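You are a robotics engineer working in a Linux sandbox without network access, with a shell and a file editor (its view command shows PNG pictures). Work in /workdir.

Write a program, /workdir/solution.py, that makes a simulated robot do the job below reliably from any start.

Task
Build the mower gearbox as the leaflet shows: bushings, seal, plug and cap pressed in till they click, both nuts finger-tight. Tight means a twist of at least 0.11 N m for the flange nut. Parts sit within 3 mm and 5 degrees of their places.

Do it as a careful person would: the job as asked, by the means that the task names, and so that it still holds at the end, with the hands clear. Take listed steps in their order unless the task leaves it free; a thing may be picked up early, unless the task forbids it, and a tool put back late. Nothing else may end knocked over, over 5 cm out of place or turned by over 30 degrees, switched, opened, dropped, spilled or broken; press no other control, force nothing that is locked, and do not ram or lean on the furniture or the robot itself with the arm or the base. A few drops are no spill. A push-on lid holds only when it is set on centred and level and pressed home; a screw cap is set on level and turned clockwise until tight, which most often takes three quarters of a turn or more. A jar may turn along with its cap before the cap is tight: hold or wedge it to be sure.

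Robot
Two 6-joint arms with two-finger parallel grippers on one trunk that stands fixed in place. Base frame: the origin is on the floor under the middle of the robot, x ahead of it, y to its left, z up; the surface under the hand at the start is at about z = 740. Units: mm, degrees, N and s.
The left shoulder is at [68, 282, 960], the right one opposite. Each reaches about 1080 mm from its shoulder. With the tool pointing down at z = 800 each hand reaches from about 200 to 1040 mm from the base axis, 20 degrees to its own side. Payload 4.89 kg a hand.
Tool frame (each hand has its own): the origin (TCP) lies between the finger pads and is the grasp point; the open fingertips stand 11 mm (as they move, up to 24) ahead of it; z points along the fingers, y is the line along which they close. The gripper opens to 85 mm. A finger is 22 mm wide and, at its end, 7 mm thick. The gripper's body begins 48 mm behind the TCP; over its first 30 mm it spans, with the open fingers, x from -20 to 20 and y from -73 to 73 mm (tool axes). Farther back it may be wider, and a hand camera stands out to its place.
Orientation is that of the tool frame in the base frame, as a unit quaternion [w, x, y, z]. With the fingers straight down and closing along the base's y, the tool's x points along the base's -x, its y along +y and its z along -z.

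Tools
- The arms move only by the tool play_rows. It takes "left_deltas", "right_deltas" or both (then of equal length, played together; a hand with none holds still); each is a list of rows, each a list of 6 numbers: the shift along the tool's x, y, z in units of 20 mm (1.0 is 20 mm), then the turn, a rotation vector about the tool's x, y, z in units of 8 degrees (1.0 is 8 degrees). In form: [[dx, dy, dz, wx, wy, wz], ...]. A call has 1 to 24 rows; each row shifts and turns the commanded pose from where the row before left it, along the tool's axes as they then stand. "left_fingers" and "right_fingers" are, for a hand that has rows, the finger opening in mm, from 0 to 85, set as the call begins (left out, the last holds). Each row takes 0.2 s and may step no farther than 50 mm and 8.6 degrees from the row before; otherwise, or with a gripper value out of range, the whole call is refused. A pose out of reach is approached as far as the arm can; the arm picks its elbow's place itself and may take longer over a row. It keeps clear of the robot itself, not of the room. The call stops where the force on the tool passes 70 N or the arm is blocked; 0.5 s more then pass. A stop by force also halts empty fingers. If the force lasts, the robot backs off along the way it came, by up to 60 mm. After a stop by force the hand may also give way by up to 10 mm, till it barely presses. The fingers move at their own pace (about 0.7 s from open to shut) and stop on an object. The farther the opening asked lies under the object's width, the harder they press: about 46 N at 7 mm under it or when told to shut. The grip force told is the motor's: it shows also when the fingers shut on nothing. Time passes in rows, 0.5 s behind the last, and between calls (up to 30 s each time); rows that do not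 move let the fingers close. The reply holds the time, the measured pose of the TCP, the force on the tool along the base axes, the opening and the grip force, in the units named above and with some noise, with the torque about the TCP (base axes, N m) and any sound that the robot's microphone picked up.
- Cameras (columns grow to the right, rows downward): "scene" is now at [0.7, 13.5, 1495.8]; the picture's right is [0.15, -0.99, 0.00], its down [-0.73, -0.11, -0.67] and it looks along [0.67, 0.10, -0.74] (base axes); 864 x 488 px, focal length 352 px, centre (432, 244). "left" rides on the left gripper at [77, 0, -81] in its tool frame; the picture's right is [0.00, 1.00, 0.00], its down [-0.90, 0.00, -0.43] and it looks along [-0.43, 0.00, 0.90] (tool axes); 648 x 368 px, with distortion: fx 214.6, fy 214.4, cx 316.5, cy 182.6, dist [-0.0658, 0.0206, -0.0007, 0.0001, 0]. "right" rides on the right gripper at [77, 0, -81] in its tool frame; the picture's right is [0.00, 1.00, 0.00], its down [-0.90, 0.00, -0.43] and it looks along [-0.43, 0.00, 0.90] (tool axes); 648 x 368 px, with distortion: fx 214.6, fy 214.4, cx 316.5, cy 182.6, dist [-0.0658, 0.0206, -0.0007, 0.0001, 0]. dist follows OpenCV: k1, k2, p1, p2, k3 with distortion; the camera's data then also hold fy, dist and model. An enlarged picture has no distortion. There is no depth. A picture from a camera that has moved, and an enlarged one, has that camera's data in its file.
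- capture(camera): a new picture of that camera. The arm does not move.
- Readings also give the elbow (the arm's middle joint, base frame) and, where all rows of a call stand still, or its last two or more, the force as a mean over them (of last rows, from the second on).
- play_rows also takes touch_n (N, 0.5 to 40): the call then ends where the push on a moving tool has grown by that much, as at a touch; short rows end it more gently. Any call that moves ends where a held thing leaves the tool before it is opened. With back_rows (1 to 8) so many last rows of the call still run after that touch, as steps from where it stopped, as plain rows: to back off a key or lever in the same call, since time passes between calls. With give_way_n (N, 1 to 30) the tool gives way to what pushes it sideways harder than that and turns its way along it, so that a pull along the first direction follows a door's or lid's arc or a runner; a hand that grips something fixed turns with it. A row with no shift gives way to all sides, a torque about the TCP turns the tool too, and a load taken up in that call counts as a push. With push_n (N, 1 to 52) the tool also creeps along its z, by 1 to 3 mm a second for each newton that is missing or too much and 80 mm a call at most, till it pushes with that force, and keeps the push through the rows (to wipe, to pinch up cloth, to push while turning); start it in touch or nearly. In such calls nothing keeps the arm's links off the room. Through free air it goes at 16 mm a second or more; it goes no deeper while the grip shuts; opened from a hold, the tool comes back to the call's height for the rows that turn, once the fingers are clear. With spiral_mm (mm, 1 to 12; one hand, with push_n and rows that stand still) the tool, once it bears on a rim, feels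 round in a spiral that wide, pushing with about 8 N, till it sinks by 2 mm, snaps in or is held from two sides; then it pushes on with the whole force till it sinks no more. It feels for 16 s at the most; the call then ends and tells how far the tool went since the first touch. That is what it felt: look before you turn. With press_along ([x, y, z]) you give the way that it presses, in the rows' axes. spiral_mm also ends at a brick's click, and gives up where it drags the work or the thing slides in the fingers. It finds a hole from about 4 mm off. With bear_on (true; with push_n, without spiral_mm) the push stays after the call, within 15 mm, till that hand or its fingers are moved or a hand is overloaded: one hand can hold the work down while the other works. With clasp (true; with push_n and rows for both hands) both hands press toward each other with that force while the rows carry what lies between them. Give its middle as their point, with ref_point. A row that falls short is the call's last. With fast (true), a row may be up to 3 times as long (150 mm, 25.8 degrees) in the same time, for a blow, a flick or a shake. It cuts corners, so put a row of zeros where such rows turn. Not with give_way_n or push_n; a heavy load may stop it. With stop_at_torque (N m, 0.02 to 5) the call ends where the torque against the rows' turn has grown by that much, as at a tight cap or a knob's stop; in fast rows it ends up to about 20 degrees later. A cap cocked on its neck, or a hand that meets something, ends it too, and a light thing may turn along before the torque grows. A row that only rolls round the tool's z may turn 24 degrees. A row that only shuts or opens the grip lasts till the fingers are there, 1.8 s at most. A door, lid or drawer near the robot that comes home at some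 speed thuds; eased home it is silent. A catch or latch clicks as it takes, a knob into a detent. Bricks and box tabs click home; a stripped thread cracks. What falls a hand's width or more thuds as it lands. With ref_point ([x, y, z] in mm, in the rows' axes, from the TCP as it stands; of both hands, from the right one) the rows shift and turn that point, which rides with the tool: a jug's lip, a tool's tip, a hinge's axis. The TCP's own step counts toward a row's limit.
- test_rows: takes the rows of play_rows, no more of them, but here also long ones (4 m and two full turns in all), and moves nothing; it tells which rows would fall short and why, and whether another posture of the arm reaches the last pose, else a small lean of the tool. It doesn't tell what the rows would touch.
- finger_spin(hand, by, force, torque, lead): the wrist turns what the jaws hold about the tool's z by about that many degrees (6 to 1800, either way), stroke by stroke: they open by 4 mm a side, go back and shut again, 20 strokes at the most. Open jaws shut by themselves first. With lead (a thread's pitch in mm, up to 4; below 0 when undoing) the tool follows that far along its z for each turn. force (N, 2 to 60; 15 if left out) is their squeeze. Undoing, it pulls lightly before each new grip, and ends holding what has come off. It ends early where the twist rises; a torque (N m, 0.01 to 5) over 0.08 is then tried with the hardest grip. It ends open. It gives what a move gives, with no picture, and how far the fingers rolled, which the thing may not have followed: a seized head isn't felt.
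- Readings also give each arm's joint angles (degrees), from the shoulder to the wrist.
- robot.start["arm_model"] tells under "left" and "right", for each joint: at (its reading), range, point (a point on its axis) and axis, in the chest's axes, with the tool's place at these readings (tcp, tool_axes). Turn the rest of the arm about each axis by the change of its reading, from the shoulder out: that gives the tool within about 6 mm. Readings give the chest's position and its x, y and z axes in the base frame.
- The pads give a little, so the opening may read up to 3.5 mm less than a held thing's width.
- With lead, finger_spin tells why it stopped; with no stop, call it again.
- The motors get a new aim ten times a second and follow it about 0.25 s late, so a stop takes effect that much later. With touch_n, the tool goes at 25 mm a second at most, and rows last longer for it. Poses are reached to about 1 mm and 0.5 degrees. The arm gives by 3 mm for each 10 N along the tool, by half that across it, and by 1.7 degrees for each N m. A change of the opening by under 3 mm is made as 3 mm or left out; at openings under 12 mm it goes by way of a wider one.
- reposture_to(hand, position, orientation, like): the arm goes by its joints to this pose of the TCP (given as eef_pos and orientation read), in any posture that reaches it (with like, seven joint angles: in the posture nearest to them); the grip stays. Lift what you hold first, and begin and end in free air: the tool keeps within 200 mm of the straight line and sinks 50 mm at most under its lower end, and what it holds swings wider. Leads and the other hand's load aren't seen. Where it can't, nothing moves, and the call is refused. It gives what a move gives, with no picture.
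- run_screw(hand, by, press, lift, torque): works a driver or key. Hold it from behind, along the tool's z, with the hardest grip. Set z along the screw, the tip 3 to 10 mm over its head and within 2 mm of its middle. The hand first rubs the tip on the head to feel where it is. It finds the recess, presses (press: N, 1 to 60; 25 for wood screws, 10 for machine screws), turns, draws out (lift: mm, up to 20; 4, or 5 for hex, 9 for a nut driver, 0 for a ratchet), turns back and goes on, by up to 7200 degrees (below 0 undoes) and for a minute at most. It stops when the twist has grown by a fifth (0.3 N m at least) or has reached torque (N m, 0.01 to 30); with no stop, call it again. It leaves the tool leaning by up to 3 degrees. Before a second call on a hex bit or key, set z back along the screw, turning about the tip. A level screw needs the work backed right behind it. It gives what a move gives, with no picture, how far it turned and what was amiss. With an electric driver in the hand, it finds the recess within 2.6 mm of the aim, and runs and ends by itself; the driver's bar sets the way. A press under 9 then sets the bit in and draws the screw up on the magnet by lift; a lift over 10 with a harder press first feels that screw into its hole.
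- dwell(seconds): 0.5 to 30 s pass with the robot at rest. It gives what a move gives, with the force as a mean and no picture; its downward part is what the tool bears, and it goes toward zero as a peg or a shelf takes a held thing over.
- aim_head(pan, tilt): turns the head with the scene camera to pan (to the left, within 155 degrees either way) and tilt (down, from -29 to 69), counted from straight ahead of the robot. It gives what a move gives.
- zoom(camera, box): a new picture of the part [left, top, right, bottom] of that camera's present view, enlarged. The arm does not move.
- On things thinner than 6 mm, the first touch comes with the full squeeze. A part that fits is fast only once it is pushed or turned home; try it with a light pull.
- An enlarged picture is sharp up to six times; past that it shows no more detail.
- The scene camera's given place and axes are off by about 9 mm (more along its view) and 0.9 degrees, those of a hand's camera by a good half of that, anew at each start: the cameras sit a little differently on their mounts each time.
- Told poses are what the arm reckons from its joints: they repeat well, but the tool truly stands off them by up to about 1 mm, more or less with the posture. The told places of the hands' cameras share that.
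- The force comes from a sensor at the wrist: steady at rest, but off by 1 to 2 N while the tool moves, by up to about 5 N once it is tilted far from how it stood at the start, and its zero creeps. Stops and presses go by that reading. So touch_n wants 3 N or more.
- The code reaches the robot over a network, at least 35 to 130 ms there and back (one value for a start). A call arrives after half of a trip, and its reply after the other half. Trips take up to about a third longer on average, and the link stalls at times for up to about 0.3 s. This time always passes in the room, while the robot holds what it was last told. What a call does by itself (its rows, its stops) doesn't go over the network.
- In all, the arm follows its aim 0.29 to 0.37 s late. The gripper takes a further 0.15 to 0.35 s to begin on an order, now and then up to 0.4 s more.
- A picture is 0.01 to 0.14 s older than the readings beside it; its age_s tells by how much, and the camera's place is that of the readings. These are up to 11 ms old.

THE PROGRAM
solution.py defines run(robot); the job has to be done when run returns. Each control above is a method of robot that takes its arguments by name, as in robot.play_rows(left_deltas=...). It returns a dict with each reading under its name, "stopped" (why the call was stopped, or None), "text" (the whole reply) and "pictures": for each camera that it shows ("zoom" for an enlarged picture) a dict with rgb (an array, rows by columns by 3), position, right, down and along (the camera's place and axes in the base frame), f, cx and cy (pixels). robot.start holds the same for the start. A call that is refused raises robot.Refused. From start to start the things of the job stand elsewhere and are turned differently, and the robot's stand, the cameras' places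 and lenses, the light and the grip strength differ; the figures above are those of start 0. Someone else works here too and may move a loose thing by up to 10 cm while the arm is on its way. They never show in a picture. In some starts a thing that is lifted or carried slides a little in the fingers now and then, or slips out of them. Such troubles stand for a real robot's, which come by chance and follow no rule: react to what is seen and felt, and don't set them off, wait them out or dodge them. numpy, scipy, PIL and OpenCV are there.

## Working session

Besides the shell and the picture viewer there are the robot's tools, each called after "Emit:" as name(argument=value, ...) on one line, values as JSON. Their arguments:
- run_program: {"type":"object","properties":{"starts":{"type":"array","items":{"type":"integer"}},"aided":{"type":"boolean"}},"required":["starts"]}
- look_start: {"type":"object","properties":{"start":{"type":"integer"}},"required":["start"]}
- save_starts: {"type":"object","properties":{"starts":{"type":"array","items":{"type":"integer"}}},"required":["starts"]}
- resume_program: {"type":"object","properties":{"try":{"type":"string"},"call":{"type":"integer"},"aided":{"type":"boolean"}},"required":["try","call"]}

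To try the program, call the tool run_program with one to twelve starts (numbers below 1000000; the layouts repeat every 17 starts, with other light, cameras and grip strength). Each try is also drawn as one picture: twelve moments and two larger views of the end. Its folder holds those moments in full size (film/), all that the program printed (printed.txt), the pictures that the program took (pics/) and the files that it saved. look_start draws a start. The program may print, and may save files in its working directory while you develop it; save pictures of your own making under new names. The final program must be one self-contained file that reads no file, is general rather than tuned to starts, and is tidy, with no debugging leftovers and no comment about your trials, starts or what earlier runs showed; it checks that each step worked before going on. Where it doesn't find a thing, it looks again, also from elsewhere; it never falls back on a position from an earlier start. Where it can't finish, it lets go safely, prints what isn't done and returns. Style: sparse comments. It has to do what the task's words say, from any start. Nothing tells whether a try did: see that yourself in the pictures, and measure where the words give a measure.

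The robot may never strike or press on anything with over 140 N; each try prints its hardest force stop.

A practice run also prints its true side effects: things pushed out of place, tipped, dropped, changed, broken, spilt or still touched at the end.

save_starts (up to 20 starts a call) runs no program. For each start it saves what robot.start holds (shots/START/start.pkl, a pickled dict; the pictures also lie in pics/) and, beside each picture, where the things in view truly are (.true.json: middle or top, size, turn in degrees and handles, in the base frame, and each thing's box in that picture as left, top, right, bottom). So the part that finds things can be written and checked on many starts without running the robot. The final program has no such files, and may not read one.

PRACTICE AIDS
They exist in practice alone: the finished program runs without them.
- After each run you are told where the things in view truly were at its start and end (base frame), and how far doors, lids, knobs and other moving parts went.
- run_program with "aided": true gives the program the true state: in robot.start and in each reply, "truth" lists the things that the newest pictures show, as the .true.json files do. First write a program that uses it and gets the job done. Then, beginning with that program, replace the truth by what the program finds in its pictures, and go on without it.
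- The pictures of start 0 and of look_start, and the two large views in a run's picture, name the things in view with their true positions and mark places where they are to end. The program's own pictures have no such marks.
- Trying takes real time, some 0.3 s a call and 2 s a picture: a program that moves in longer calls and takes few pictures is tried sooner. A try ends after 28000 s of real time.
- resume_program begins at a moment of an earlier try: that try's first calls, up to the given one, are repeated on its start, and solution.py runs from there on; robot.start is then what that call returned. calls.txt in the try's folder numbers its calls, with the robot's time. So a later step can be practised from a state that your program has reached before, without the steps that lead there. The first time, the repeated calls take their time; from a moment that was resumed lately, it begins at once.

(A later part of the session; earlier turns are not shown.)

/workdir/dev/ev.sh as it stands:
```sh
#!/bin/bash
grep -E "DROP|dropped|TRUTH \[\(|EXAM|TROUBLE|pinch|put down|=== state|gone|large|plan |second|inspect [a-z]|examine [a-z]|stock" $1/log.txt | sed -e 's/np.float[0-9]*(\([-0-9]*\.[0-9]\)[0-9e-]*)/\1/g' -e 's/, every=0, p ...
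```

```bash
cd /workdir/runs; cat > /tmp/ps.py <<'E'
import glob,re,sys
for f in sorted(glob.glob('/workdir/runs/0[12]*/log.txt')):
    L=[re.sub(r'np.float\d*\(([-0-9.e]*)\)',r'\1',l) for l in open(f)]
    if int(f.split('/')[3][:3])<int(sys.argv[1]): continue
    last=None; n=0
    for i,l in enumerate(L):
        m=re.match(r'\s*examine (.*?) [-0-9.]+ [-0-9.]+ [-0-9.]+ ([0-9.]+) \[',l)
        if m: last=m.group(2)
        m=re.match(r'\s*pinch (.*?) (left|right) (\S+) (\S+) Grip\(tip=(\S+), width=(\S+),.*\) (\S+) (\S+)',l)
        if not m: continue
        out=[]
        for k in L[i+1:i+120]:
            if k.lstrip().startswith('pinch'): break
            if 'gripped' in k: out.append('g'+k.split()[1])
            if 'put down' in k: out.append('down '+' '.join(k.split()[-2:]))
            if 'TROUBLE' in k: out.append(k.strip()[8:40]); break
            e=re.match(r'\s*examine (.*?) [-0-9.]+ [-0-9.]+ [-0-9.]+ ([0-9.]+) \[',k)
            if e: out.append('-> %.0f'%float(e.group(2))); break
        n+=1
        if n<9 or float(m.group(8))<5: print(m.group(1)[:8].ljust(8),f[14:25],'lean',last,'m',m.group(3),'p',m.group(4)[:2],'tip %.1f w %.1f c'%(float(m.group(5)),float(m.group(6))),m.group(8),*out)
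E
python3 /tmp/ps.py 19 | sort | cut -c1-150
```

```text
bushing  020_start28 lean 68.08 m -1.06 p 8. tip 9.5 w 22.0 c 2.82 g22.00 down 3.01 57.16 -> 0
bushing  020_start34 lean 180.00 m -15.26 p 56 tip 2.1 w 15.2 c 15.48 g14.70 down 84.00 39.88 -> 67
bushing  020_start34 lean 67.00 m 3.14 p 24 tip 9.5 w 22.0 c 0.58 g21.30 down 3.00 39.97 -> 0
bushing  021_start57 lean 15.43 m 2.00 p 8. tip 9.5 w 22.0 c 0.23 g22.00 down 0.28 23.77 -> 0
bushing  021_start57 lean 180.00 m -15.32 p 56 tip 2.2 w 15.2 c 14.79 g15.20 down 84.00 39.81 -> 67
bushing  021_start57 lean 67.00 m 3.29 p 32 tip 9.7 w 22.0 c 0.35 g21.10 down 0.10 35.11 -> 0
bushing  021_start57 lean 73.04 m 2.59 p 32 tip 9.4 w 22.0 c 0.58 g21.10 down 0.20 41.03 -> 0
bushing  021_start58 lean 13.93 m 2.75 p 16 tip 9.6 w 22.0 c 0.30 g21.20 down 0.15 29.81 a move ended early: stopped in r
bushing  021_start58 lean 180.00 m -15.34 p 56 tip 2.1 w 15.2 c 14.79 g13.60 down 84.00 39.95 -> 67
bushing  021_start58 lean 67.00 m 2.18 p 24 tip 9.5 w 22.0 c 0.58 g21.20 down 3.00 39.98 -> 0
bushing  021_start62 lean 180.00 m -14.84 p 56 tip 2.2 w 15.2 c 14.79 g5.00 the bushing is not where it was
bushing  021_start62 lean 180.00 m -15.96 p 48 tip 1.8 w 15.2 c 15.87 g5.30 the bushing is not where it was
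bushing  021_start62 lean 180.00 m -16.29 p 40 tip 2.1 w 15.2 c 17.53 g15.20 down 81.00 58.76 -> 67
bushing  021_start62 lean 180.00 m -17.00 p 24 tip 1.4 w 15.2 c 17.98 g4.00 the bushing is not where it was
bushing  021_start62 lean 180.00 m -17.27 p 24 tip 1.4 w 15.2 c 18.44 g5.90 the bushing is not where it was
bushing  021_start62 lean 180.00 m -17.53 p 56 tip 2.2 w 15.2 c 14.78 g5.60 the bushing is not where it was
bushing  021_start62 lean 67.00 m 2.92 p 24 tip 9.7 w 22.0 c 0.58 g21.10 down 3.00 39.87 -> 0
bushing  022_start63 lean 68.19 m 1.45 p 40 tip 9.5 w 22.0 c 0.28 g21.20 down 0.19 28.47 -> 0
bushing  022_start76 lean 0.00 m -7.80 p 0. tip 7.3 w 21.3 c 11.50 g21.20 down 69.12 41.16 -> 67
bushing  022_start76 lean 105.32 m -3.96 p 16 tip 9.7 w 22.0 c 3.67 g21.20 down 12.00 44.26 -> 0
bushing  022_start76 lean 67.00 m 4.61 p 24 tip 9.4 w 22.0 c 0.58 g21.20 down 3.00 39.99 -> 0
bushing  022_start76 lean 67.00 m 5.18 p 0. tip 9.5 w 22.2 c 0.34 g22.00 down 4.14 3.90 -> 0
bushing  023_start64 lean 76.63 m -11.44 p 0. tip 9.6 w 22.0 c 10.47 something is in the way of the b
bushing  023_start64 lean 76.63 m -12.76 p 0. tip 9.6 w 22.0 c 10.47 something is in the way of the b
bushing  023_start64 lean 76.63 m -14.99 p 0. tip 9.6 w 22.0 c 10.47 g12.00 the bushing is not where it was
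bushing  023_start64 lean 77.18 m -6.88 p 0. tip 9.5 w 22.0 c 10.48 something is in the way of the b
bushing  023_start64 lean 77.18 m -8.55 p 0. tip 9.5 w 22.0 c 10.48 g11.50 the bushing is not where it was
bushing  023_start64 lean 77.85 m -6.83 p 0. tip 9.5 w 22.0 c 10.49 g11.50 the bushing is not where it was
bushing  023_start69 lean 180.00 m -16.29 p 56 tip 1.8 w 15.2 c 15.51 g15.10 down 84.00 40.08 -> 67
bushing  023_start69 lean 67.00 m 4.62 p 24 tip 9.4 w 22.0 c 0.58 g21.60 down 3.00 40.12 -> 0
bushing  023_start70 lean 180.00 m -16.00 p 56 tip 1.8 w 15.2 c 15.51 g15.20 down 84.00 40.21 -> 67
bushing  023_start70 lean 180.00 m -16.99 p 8. tip 2.5 w 15.2 c 20.37 g15.20 down 135.00 36.72 -> 180
bushing  023_start70 lean 67.00 m 4.74 p 24 tip 9.4 w 22.0 c 0.76 g21.10 down 3.00 39.88 -> 0
bushing  023_start71 lean 180.00 m -15.07 p 56 tip 1.9 w 15.2 c 15.51 g14.70 down 84.00 39.88 -> 67
bushing  023_start71 lean 180.00 m -15.28 p 56 tip 1.7 w 15.2 c 15.52 g4.90 the bushing is not where it was
bushing  023_start71 lean 180.00 m -16.07 p 56 tip 1.8 w 15.2 c 15.51 g14.70 down 84.00 40.18 -> 67
bushing  023_start71 lean 67.00 m 4.74 p 24 tip 9.4 w 22.0 c 0.76 g21.30 down 3.00 40.05 -> 0
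bushing  023_start71 lean 67.00 m 4.83 p 24 tip 9.4 w 22.0 c 0.58 g21.30 down 3.00 40.16 -> 0
cluster  020_start34 lean 122.45 m 1.59 p 40 tip 5.0 w 55.1 c 2.62 g54.90 down 36.00 46.79 -> 0
dowel pi 020_start28 lean 90.00 m 0.34 p 48 tip 4.9 w 10.0 c 0.59 a move ended early: stopped in r
dowel pi 020_start28 lean 90.00 m 0.46 p 48 tip 4.9 w 10.0 c 0.59 a move ended early: stopped in r
dowel pi 020_start28 lean 90.00 m 0.51 p 48 tip 4.9 w 10.0 c 0.59 a move ended early: stopped in r
dowel pi 020_start28 lean 90.00 m 0.57 p 48 tip 4.9 w 10.0 c 0.59 a move ended early: stopped in r
dowel pi 020_start40 lean 1.73 m 4.71 p 8. tip 12.2 w 10.0 c 0.10 the dowel pin is not where it wa
dowel pi 021_start51 lean 90.00 m 0.23 p 48 tip 4.9 w 10.0 c 0.59 g10.00 down 179.78 41.99 -> 0
dowel pi 021_start53 lean 90.00 m -0.19 p 48 tip 3.4 w 10.0 c 0.59 g9.90 down 179.87 41.99 -> 0
dowel pi 021_start56 lean 161.64 m -5.41 p 16 tip 13.9 w 10.0 c 0.02 the dowel pin is not where it wa
dowel pi 021_start56 lean 162.49 m -3.19 p 24 tip 13.8 w 10.0 c 0.06 the dowel pin is not where it wa
dowel pi 021_start56 lean 165.44 m -0.95 p 24 tip 13.7 w 10.0 c 0.09 the dowel pin is not where it wa
dowel pi 021_start58 lean 90.00 m 0.23 p 40 tip 5.2 w 10.0 c 1.48 g10.00 down 179.82 49.84 -> 0
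dowel pi 021_start62 lean 90.00 m -4.11 p 32 tip 16.6 w 10.0 c 2.77 g9.60 down 0.22 57.97 -> 0
dowel pi 023_start66 lean 0.00 m -0.38 p 0. tip 18.6 w 10.0 c 0.00 g10.10 down 0.11 0.20 -> 0
dowel pi 023_start68 lean 0.27 m 2.35 p 0. tip 18.6 w 10.0 c 0.00 g10.00 down 0.18 0.25 -> 0
dowel pi 023_start68 lean 102.01 m -13.40 p 16 tip 19.0 w 10.0 c 12.76 g0.00 the dowel pin is not where it wa
dowel pi 023_start70 lean 0.00 m 1.93 p 0. tip 18.6 w 10.0 c 0.00 g9.90 down 0.02 0.26 -> 0
dowel pi 023_start71 lean 90.00 m 0.58 p 40 tip 17.7 w 10.0 c 1.33 g10.10 down 0.13 49.98 -> 0
dowel pi 023_start71 lean 90.00 m 0.95 p 40 tip 16.3 w 10.0 c 1.48 g10.10 down 0.07 50.05 -> 0
dowel pi 023_start71 lean 90.00 m 1.50 p 40 tip 17.7 w 10.0 c 1.33 g9.40 down 0.03 49.99 a move ended early: stopped in r
flange n 021_start55 lean 0.00 m 2.71 p 0. tip 9.5 w 14.8 c 0.00 g14.10 down 0.28 0.23 -> 0
flange n 023_start71 lean 101.00 m -1.01 p 56 tip 10.7 w 16.1 c 0.73 g6.60 the flange nut is not where it w
flange n 023_start71 lean 101.00 m -1.02 p 56 tip 10.7 w 16.1 c 0.73 g16.10 down 6.01 39.07 a move ended early: stopped in r
flange n 023_start71 lean 101.00 m -1.93 p 56 tip 10.2 w 16.1 c 1.24 a move ended early: ['right']
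flange n 023_start71 lean 101.00 m -2.32 p 56 tip 10.7 w 16.1 c 0.73 g5.20 the flange nut is not where it w
flange n 023_start71 lean 101.00 m -3.71 p 56 tip 10.7 w 16.1 c 0.73 a move ended early: ['right']
idler sh 021_start59 lean 90.00 m 0.29 p 40 tip 20.7 w 9.9 c 1.33 g10.10 down 0.02 50.12 -> 0
idler sh 023_start73 lean 90.00 m -8.77 p 0. tip 27.5 w 55.1 c 11.00 g54.70 down 90.00 0.41 -> 90
idler sh 023_start73 lean 90.00 m 1.50 p 40 tip 24.6 w 9.9 c 1.33 g9.90 down 0.14 50.14 -> 0
input sh 020_start34 lean 99.00 m 0.55 p 48 tip 61.8 w 10.0 c 1.43 g10.10 down 0.09 51.08 -> 0
input sh 021_start55 lean 0.00 m 4.48 p 0. tip 40.9 w 15.0 c 0.00 g14.80 down 0.00 0.00 -> 0
input sh 021_start56 lean 47.48 m -8.52 p 8. tip 4.3 w 10.0 c 11.38 g10.10 down 99.00 8.03 -> 99
input sh 021_start56 lean 99.00 m 2.02 p 56 tip 40.5 w 15.0 c 0.68 g14.90 down 0.31 43.26 -> 0
input sh 021_start59 lean 101.42 m -8.23 p 0. tip 18.0 w 26.8 c 11.32 g26.80 down 99.00 2.36 -> 99
input sh 021_start59 lean 99.00 m 0.92 p 48 tip 39.8 w 15.0 c 1.43 g14.80 down 0.03 51.12 -> 0
oil seal 023_start63 lean 37.71 m 0.01 p 0. tip 3.9 w 25.0 c 1.18 g23.10 down 17.93 30.68 -> 0
oil seal 023_start70 lean 90.00 m 2.80 p 32 tip 4.0 w 24.2 c 1.58 g22.90 down 18.00 40.05 -> 0
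output g 020_start34 lean 51.56 m 3.59 p 40 tip 72.0 w 9.9 c 0.12 g10.10 down 0.16 11.67 -> 0
output g 021_start56 lean 0.00 m 3.70 p 16 tip 30.9 w 55.1 c 0.31 g54.70 down 0.20 31.64 -> 0
output g 023_start70 lean 113.00 m 1.43 p 56 tip 72.4 w 9.8 c 1.99 g9.90 down 0.02 56.85 -> 0
output g 023_start71 lean 47.46 m 5.56 p 40 tip 43.1 w 18.8 c 0.07 g18.90 down 0.00 7.40 -> 0
vent plu 020_start28 lean 68.00 m 2.06 p 24 tip 13.3 w 16.0 c 0.77 g16.10 down 0.14 44.06 -> 0
vent plu 021_start55 lean 68.00 m -11.49 p 8. tip 13.1 w 16.0 c 2.27 the vent plug is not where it wa
vent plu 021_start55 lean 68.00 m -13.90 p 8. tip 12.9 w 16.0 c 2.72 the vent plug is not where it wa
vent plu 021_start55 lean 68.00 m -15.97 p 8. tip 12.1 w 16.0 c 2.44 the vent plug is not where it wa
vent plu 021_start55 lean 68.00 m -17.90 p 8. tip 13.1 w 16.0 c 2.27 the vent plug is not where it wa
vent plu 021_start55 lean 68.00 m -2.41 p 8. tip 12.2 w 16.0 c 2.44 the vent plug is not where it wa
vent plu 021_start55 lean 68.00 m -20.14 p 8. tip 12.1 w 16.0 c 2.44 the vent plug is not where it wa
vent plu 021_start55 lean 68.00 m -3.65 p 8. tip 12.1 w 16.0 c 2.44 the vent plug is not where it wa
vent plu 021_start55 lean 68.00 m -6.08 p 8. tip 12.9 w 16.0 c 2.72 the vent plug is not where it wa
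vent plu 021_start55 lean 68.00 m -7.76 p 8. tip 13.1 w 16.0 c 2.27 the vent plug is not where it wa
vent plu 021_start55 lean 68.00 m -9.67 p 8. tip 12.1 w 16.0 c 2.44 the vent plug is not where it wa
vent plu 021_start55 lean 68.00 m 0.24 p 8. tip 12.9 w 16.0 c 2.72 the vent plug is not where it wa
vent plu 021_start57 lean 180.00 m -10.72 p 48 tip 10.1 w 16.0 c 12.91 g15.50 down 90.00 42.21 -> 68
vent plu 021_start57 lean 68.00 m 3.06 p 24 tip 13.3 w 16.0 c 0.77 g15.50 down 0.08 43.84 -> 0
vent plu 021_start62 lean 90.00 m 1.22 p 56 tip 12.8 w 16.0 c 0.34 g15.50 down 0.01 33.80 -> 0
vent plu 021_start62 lean 90.00 m 1.78 p 40 tip 13.0 w 16.0 c 1.36 g15.50 down 0.03 49.94 -> 0
```

```bash
cd /workdir/runs; for f in 021_start62 023_start71 021_start57 021_start58 023_start69 023_start70; do echo == $f; grep -E "pinch (bush|flange).* (56|48|24|40).00 Grip.*width=(np.float[0-9]*\()?1[56]" -A14 $f/log.txt | grep -E "pinch|second|lower|gripped" | grep -v view | sed -e 's/np.float[0-9]*(\([-0-9]*\.[0-9]\)[0-9e-]*)/\1/g' -e 's/, every=0, phase=0//; s/, squeeze=10//' | cut -c1-130 | tr '\n' ' ' | sed -e 's/ pinch/\npinch/g' -e 's/  */ /g'; echo; done; grep -n "a move ended early: \['right" -B6 023_start71/log.txt | cut -c1-260 | head -20
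```

```text
== 021_start62
 
pinch bushing left -14.84 56.00 Grip(tip=2.1, width=15.1, x=-0.0, y=1.3) 31.18 14.79 second 0.73 [-0.33 0.32 -0.36] lower -0.45 [-0.19 -0.41 0.53 -0.07 -0.33 -0.05] gripped 5.00 0.10 [-7.2, 0.2, 4.4] [-0.33 -0.4 0.5 -0.07 0.18 -0.05] 
pinch bushing left -15.96 48.00 Grip(tip=1.8, width=15.1, x=-0.1, y=1.3) 31.19 15.87 second 0.88 [-0.33 0.27 -0.32] lower -0.13 [-0.62 0.21 -0.49 0.11 0.09 -0.21] gripped 5.30 0.10 [-6.5, 0.7, 4.1] [-0.54 0.21 -0.56 0.11 0.09 -0.21] 
pinch bushing left -17.00 24.00 Grip(tip=1.4, width=15.1, x=0.1, y=0.4) 22.20 17.98 second 0.61 [-0.14 -0.17 0.04] lower 0.30 [-0.22 -0.17 -0.23 0.09 -0.24 -0.22] gripped 4.00 2.80 [-5.1, 1.3, 7.9] [-1.14 -0.04 -3.22 -0.07 -0.09 -0.09] 
pinch bushing right -17.27 24.00 Grip(tip=1.3, width=15.1, x=0.5, y=-0.5) 31.17 18.44 second 0.68 [ 0.59 0.16 -0.31] lower 0.29 [ 0.09 0.12 -0.36 0.03 0.15 -0.03] gripped 5.90 0.10 [-2.3, -1.0, 5.2] [-1.05 -0.16 -2.59 0.18 0.09 -0.06] 
pinch bushing left -17.53 56.00 Grip(tip=2.1, width=15.1, x=-0.2, y=1.2) 31.20 14.78 second 0.84 [-0.36 0.35 -0.47] lower 0.06 [0.29 0.55 0.32 0.28 0.17 0.06] gripped 5.60 0.10 [-7.2, 0.4, 5.6] [ 0.05 0.37 0.32 0.08 -0.28 -0.16] 
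pinch bushing left -16.29 40.00 Grip(tip=2.0, width=15.1, x=0.5, y=0.0) 31.18 17.53 second 0.75 [ 0.45 0.09 -0.35] lower -0.54 [ 0.05 -0.51 0.66 0.09 -0.24 -0.23] gripped 15.20 39.70 [-2.0, 0.3, -2.4] [ 0.05 -0.51 0.66 0.09 -0.24 -0.23] 
== 023_start71
 
pinch bushing left -16.07 56.00 Grip(tip=1.7, width=15.1, x=0.0, y=-0.4) 31.17 15.51 second 0.91 [-0.4 0.15 -0.38] True lower 0.51 [ 0.29 -0.22 -0.49 -0.06 -0.18 -0.12] gripped 14.70 30.50 [-1.9, -2.3, -0.1] [ 0.23 -0.21 -0.57 -0.06 -0.18 -0.12] 
pinch bushing right -15.28 56.00 Grip(tip=1.7, width=15.1, x=-0.3, y=0.0) 31.20 15.52 second 0.91 [-0.3 0.41 -0.24] True lower 0.03 [-0.02 0.08 -0.08 0.16 -0.1 0.12] gripped 4.90 0.10 [-0.7, 2.2, 1.2] [-0.02 0.08 -0.08 0.16 -0.25 0.14] 
pinch bushing right -15.07 56.00 Grip(tip=1.8, width=15.1, x=0.0, y=-0.1) 31.16 15.51 second 0.66 [-0.48 -0.02 -0.51] True lower -0.04 [-0.27 0.61 -0.33 -0.23 0.12 0.01] gripped 14.70 30.00 [0.0, -0.9, 0.3] [-0.27 0.61 -0.33 -0.23 0.12 0.01] 
pinch flange nut left -2.32 56.00 Grip(tip=10.6, width=16.0, x=9.9, y=-5.7) 23.05 0.73 second 0.60 [ 0.01 -0.2 0.02] True lower 0.40 [ 0.17 0.08 -0.48 -0.17 -0.06 -0.31] gripped 5.20 0.00 [-1.7, -1.4, 0.6] [ 0.17 0.08 -0.48 -0.17 -0.06 -0.31] 
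pinch flange nut left -1.02 56.00 Grip(tip=10.6, width=16.0, x=1.1, y=-6.5) 32.05 0.73 second 0.52 [-0.13 -0.4 -0.19] True lower 0.19 [ 0.34 0.08 0.17 -0.21 -0.07 0.09] gripped 16.10 35.80 [-0.1, -1.7, 0.4] [ 0.32 0.22 0.14 0.26 -0.07 -0.24] 
pinch flange nut left -1.01 56.00 Grip(tip=10.6, width=16.0, x=-2.4, y=1.4) 32.05 0.73 second 0.49 [-0.23 0.03 -0.29] True lower 0.22 [ 0.14 0.34 -0.19 0.08 0. 0.13] gripped 6.60 0.00 [-1.6, -0.7, 1.0] [ 0.14 0.34 -0.19 0.08 0. 0.13] 
pinch flange nut right -1.93 56.00 Grip(tip=10.2, width=16.1, x=-0.0, y=-0.0) 32.12 1.24 
pinch flange nut right -3.71 56.00 Grip(tip=10.6, width=16.0, x=-7.7, y=4.4) 32.05 0.73 
pinch flange nut left -5.74 0.00 Grip(tip=0.9, width=17.5, x=0.1, y=-0.0) 33.58 11.58 second 0.53 [-0.25 -0.36 0.1 ] True lower -0.25 [ 0.13 0.02 0.25 -0. 0. -0.1 ] gripped 17.80 33.20 [0.1, -0.6, 1.0] [ 0.13 -0.08 0.25 -0. 0. -0.1 ] 
== 021_start57
 
pinch bushing left -15.32 56.00 Grip(tip=2.1, width=15.1, x=1.1, y=-0.6) 31.19 14.79 second 0.78 [-0.32 0.24 -0.44] lower 0.08 [ 0.5 -0.26 0.59 0.06 0.19 0.07] gripped 15.20 37.30 [-1.0, 0.0, 0.0] [ 0.5 -0.26 0.59 0.06 0.19 0.07] 
== 021_start58
 
pinch bushing left -15.34 56.00 Grip(tip=2.0, width=15.1, x=-0.6, y=1.2) 31.20 14.79 second 0.90 [-0.27 0.21 -0.25] lower -0.12 [-0.38 0.18 -0.34 -0.01 -0.14 -0.01] gripped 13.60 32.00 [0.6, -2.1, 4.3] [-0.12 0.14 -0.67 0.05 0.05 -0.04] 
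== 023_start69
 
pinch bushing left -16.29 56.00 Grip(tip=1.7, width=15.1, x=0.0, y=-0.4) 31.19 15.51 second 0.88 [-0.15 -0.11 -0.27] True lower -0.07 [ 0.12 -0.36 0.3 -0.11 -0.08 0.18] gripped 15.10 31.20 [4.0, -2.0, -2.8] [ 0.12 -0.36 0.3 -0.11 -0.08 0.18] 
== 023_start70
 
pinch bushing left -16.00 56.00 Grip(tip=1.7, width=15.1, x=0.4, y=-0.0) 31.18 15.51 second 0.87 [-0.24 0.42 -0.33] True lower 0.24 [ 0.21 -0.76 -0.12 -0.27 -0.21 0.07] gripped 15.20 43.00 [-2.4, -0.5, 1.0] [ 0.3 -0.76 -0.17 -0.27 -0.21 0.07] 
1317-      stock [('flange nut', [485.0, 285.0, 749.0])] of 1
1318-TRUTH [('flange nut', [480.0, 285.0, 748.0], 101)]
1319-      pinch flange nut right -1.93 56.00 Grip(tip=np.float64(10.203703800578296), width=np.float32(16.11927), every=0, phase=0, x=np.float64(-0.017233451129527566), y=np.float64(-0.029849029591460408), squeeze=10) 32.12 1.24
1320-#775 t=1563.0 r=5352  left=8 [399.7, 520.3, 1010.2] F[-0.1, -1.1, 0.5] w38.1 
1321-#776 t=1568.5 r=5360  right=24 right_fingers=32.1 [458.4, 254.1, 919.4] F[0.7, -0.5, 1.7] w33.2 
1322-#777 t=1569.5 r=5362  right=10 right_fingers=32.1 [461.0, 275.0, 917.2] F[1.1, -0.1, 2.1] w33.2 right hand out of reach, approached as far as the arm can: row 1 (row 1: the arm would meet the other arm; short by 11.0 mm and 2.0 degrees)
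1323:      TROUBLE a move ended early: ['right'] 
1324-#778 t=1571.0 r=5365  right=2 right_fingers=39.2 [461.0, 274.9, 917.3] F[1.0, -0.3, 1.6] w39.2 
1325-TRUTH [('flange nut', [480.0, 285.0, 748.0], 101)]
1326-      pinch flange nut right -3.71 56.00 Grip(tip=np.float64(10.679999772215979), width=np.float32(16.050337), every=0, phase=0, x=np.float64(-7.720791472820565e-08), y=np.float64(4.457594116047403e-08), squeeze=10) 32.05 0.73
1327-#779 t=1573.0 r=5369  right=10 right_fingers=32.1 [461.0, 274.9, 917.2] F[1.2, -0.2, 1.9] w32.5 right hand out of reach, approached as far as the arm can: row 1 (row 1: the arm would meet the other arm; short by 11.0 mm and 3.0 degrees)
1328:      TROUBLE a move ended early: ['right'] 
```

```bash
cd /workdir/runs; grep -l "would meet" 0[12]*/log.txt | tr '\n' ' '; echo; grep -h "would meet" 0[12]*/log.txt | sed -e 's/.*(row [0-9]*: //' | cut -c1-60 | sed 's/short by.*//' | sort | uniq -c; grep -n -B2 "EXAM flange nut True lean=101 \[550" 023_start71/log.txt | grep view | head; ls 023_start71/*.pkl; grep -n "rake" -A12 023_start71/log.txt | cut -c1-200 | head -50
```

```text
023_start71/log.txt 
      2 the arm would meet the other arm; 
1356-      view 207 examine
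1357-      view 208 examine
1408-      view 217 examine
1409-      view 218 examine
1434-      view 222 examine
1435-      view 223 examine
1461-      view 227 examine
1462-      view 228 examine
1488-      view 232 examine
1489-      view 233 examine
023_start71/state_-1.pkl
023_start71/state_0.pkl
023_start71/state_1.pkl
023_start71/state_10.pkl
023_start71/state_11.pkl
023_start71/state_12.pkl
023_start71/state_13.pkl
023_start71/state_14.pkl
023_start71/state_15.pkl
023_start71/state_2.pkl
023_start71/state_3.pkl
023_start71/state_4.pkl
023_start71/state_5.pkl
023_start71/state_6.pkl
023_start71/state_7.pkl
023_start71/state_8.pkl
023_start71/state_9.pkl
140:      rake bushing [28.  0.  0.] 0
141-#107 t=242.6 r=981  left=11 left_fingers=0.0 [560.8, 83.6, 802.1] F[-0.5, -1.0, -0.5] w0.0 
142-#108 t=244.6 r=990  touch_n=4 left=9 [560.9, 83.6, 788.0] F[-1.6, -0.6, 2.8] w0.0 stopped in row 7 (left hand): TOUCH
143-      lower 0.60 [-0.03 -0.01 -0.6   0.    0.    0.11]
144-#109 t=247.4 r=1004  push_n=5 left=10 [588.7, 83.6, 783.6] F[-0.2, -0.4, -0.3] w0.0 
145-#110 t=248.7 r=1008  left=3 [589.3, 83.9, 803.4] F[0.2, -0.6, -0.9] w0.0 
146-#111 t=252.3 r=1019  left=14 [568.9, 91.7, 903.4] F[0.0, -1.1, -0.5] w0.0 
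147-#113 t=256.2 r=1033  left=15 [567.3, 77.8, 903.6] F[0.1, -1.6, -0.9] w0.0 
148-      examine bushing 0.62 0.89 0.76 67.00 [567.67  84.95 762.84] 753.44
149-      view 15 examine
150-      view 16 examine
151-EXAM bushing True lean=67 [567.67  84.95 762.34] true=[([568.0, 84.0, 761.0], 67), ([564.0, 103.0, 750.0], 0)]
152:      rake bushing [20.  0.  0.] 0
153-#115 t=284.2 r=1150  left=10 left_fingers=0.0 [571.5, 84.5, 812.0] F[0.0, -1.3, -0.5] w0.0 
154-#116 t=286.2 r=1159  touch_n=4 left=9 [571.9, 84.3, 796.7] F[-0.3, -0.9, 0.8] w0.0 stopped in row 8 (left hand): TOUCH
155-      lower -0.83 [ 0.2  -0.62  0.83 -0.11 -0.11 -0.11]
156-#117 t=288.4 r=1171  push_n=5 left=7 [592.8, 84.6, 796.8] F[0.8, -1.3, 3.0] w0.0 
157-#118 t=289.7 r=1176  left=3 [591.9, 84.6, 814.8] F[-0.1, -0.7, -0.5] w0.0 
158-#119 t=293.4 r=1189  left=14 [575.3, 92.9, 907.9] F[0.1, -1.4, -0.7] w0.0 
159-#121 t=297.3 r=1200  left=15 [572.9, 78.8, 908.2] F[-0.3, -0.9, -0.4] w0.0 
160-      examine bushing 0.80 1.14 0.35 180.00 [587.58  84.32 758.6 ] 752.75
161-      view 17 examine
162-      view 18 examine
163-EXAM bushing True lean=180 [587.58  84.32 758.1 ] true=[([588.0, 84.0, 758.0], 180), ([564.0, 103.0, 750.0], 0)]
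164-      pinch bushing left -16.07 56.00 Grip(tip=np.float64(1.7704014549281055), width=np.float32(15.170464), every=0, phase=0, x=np.float64(0.026865224415587363), y=np.float64(-0.4303112941395284),
```

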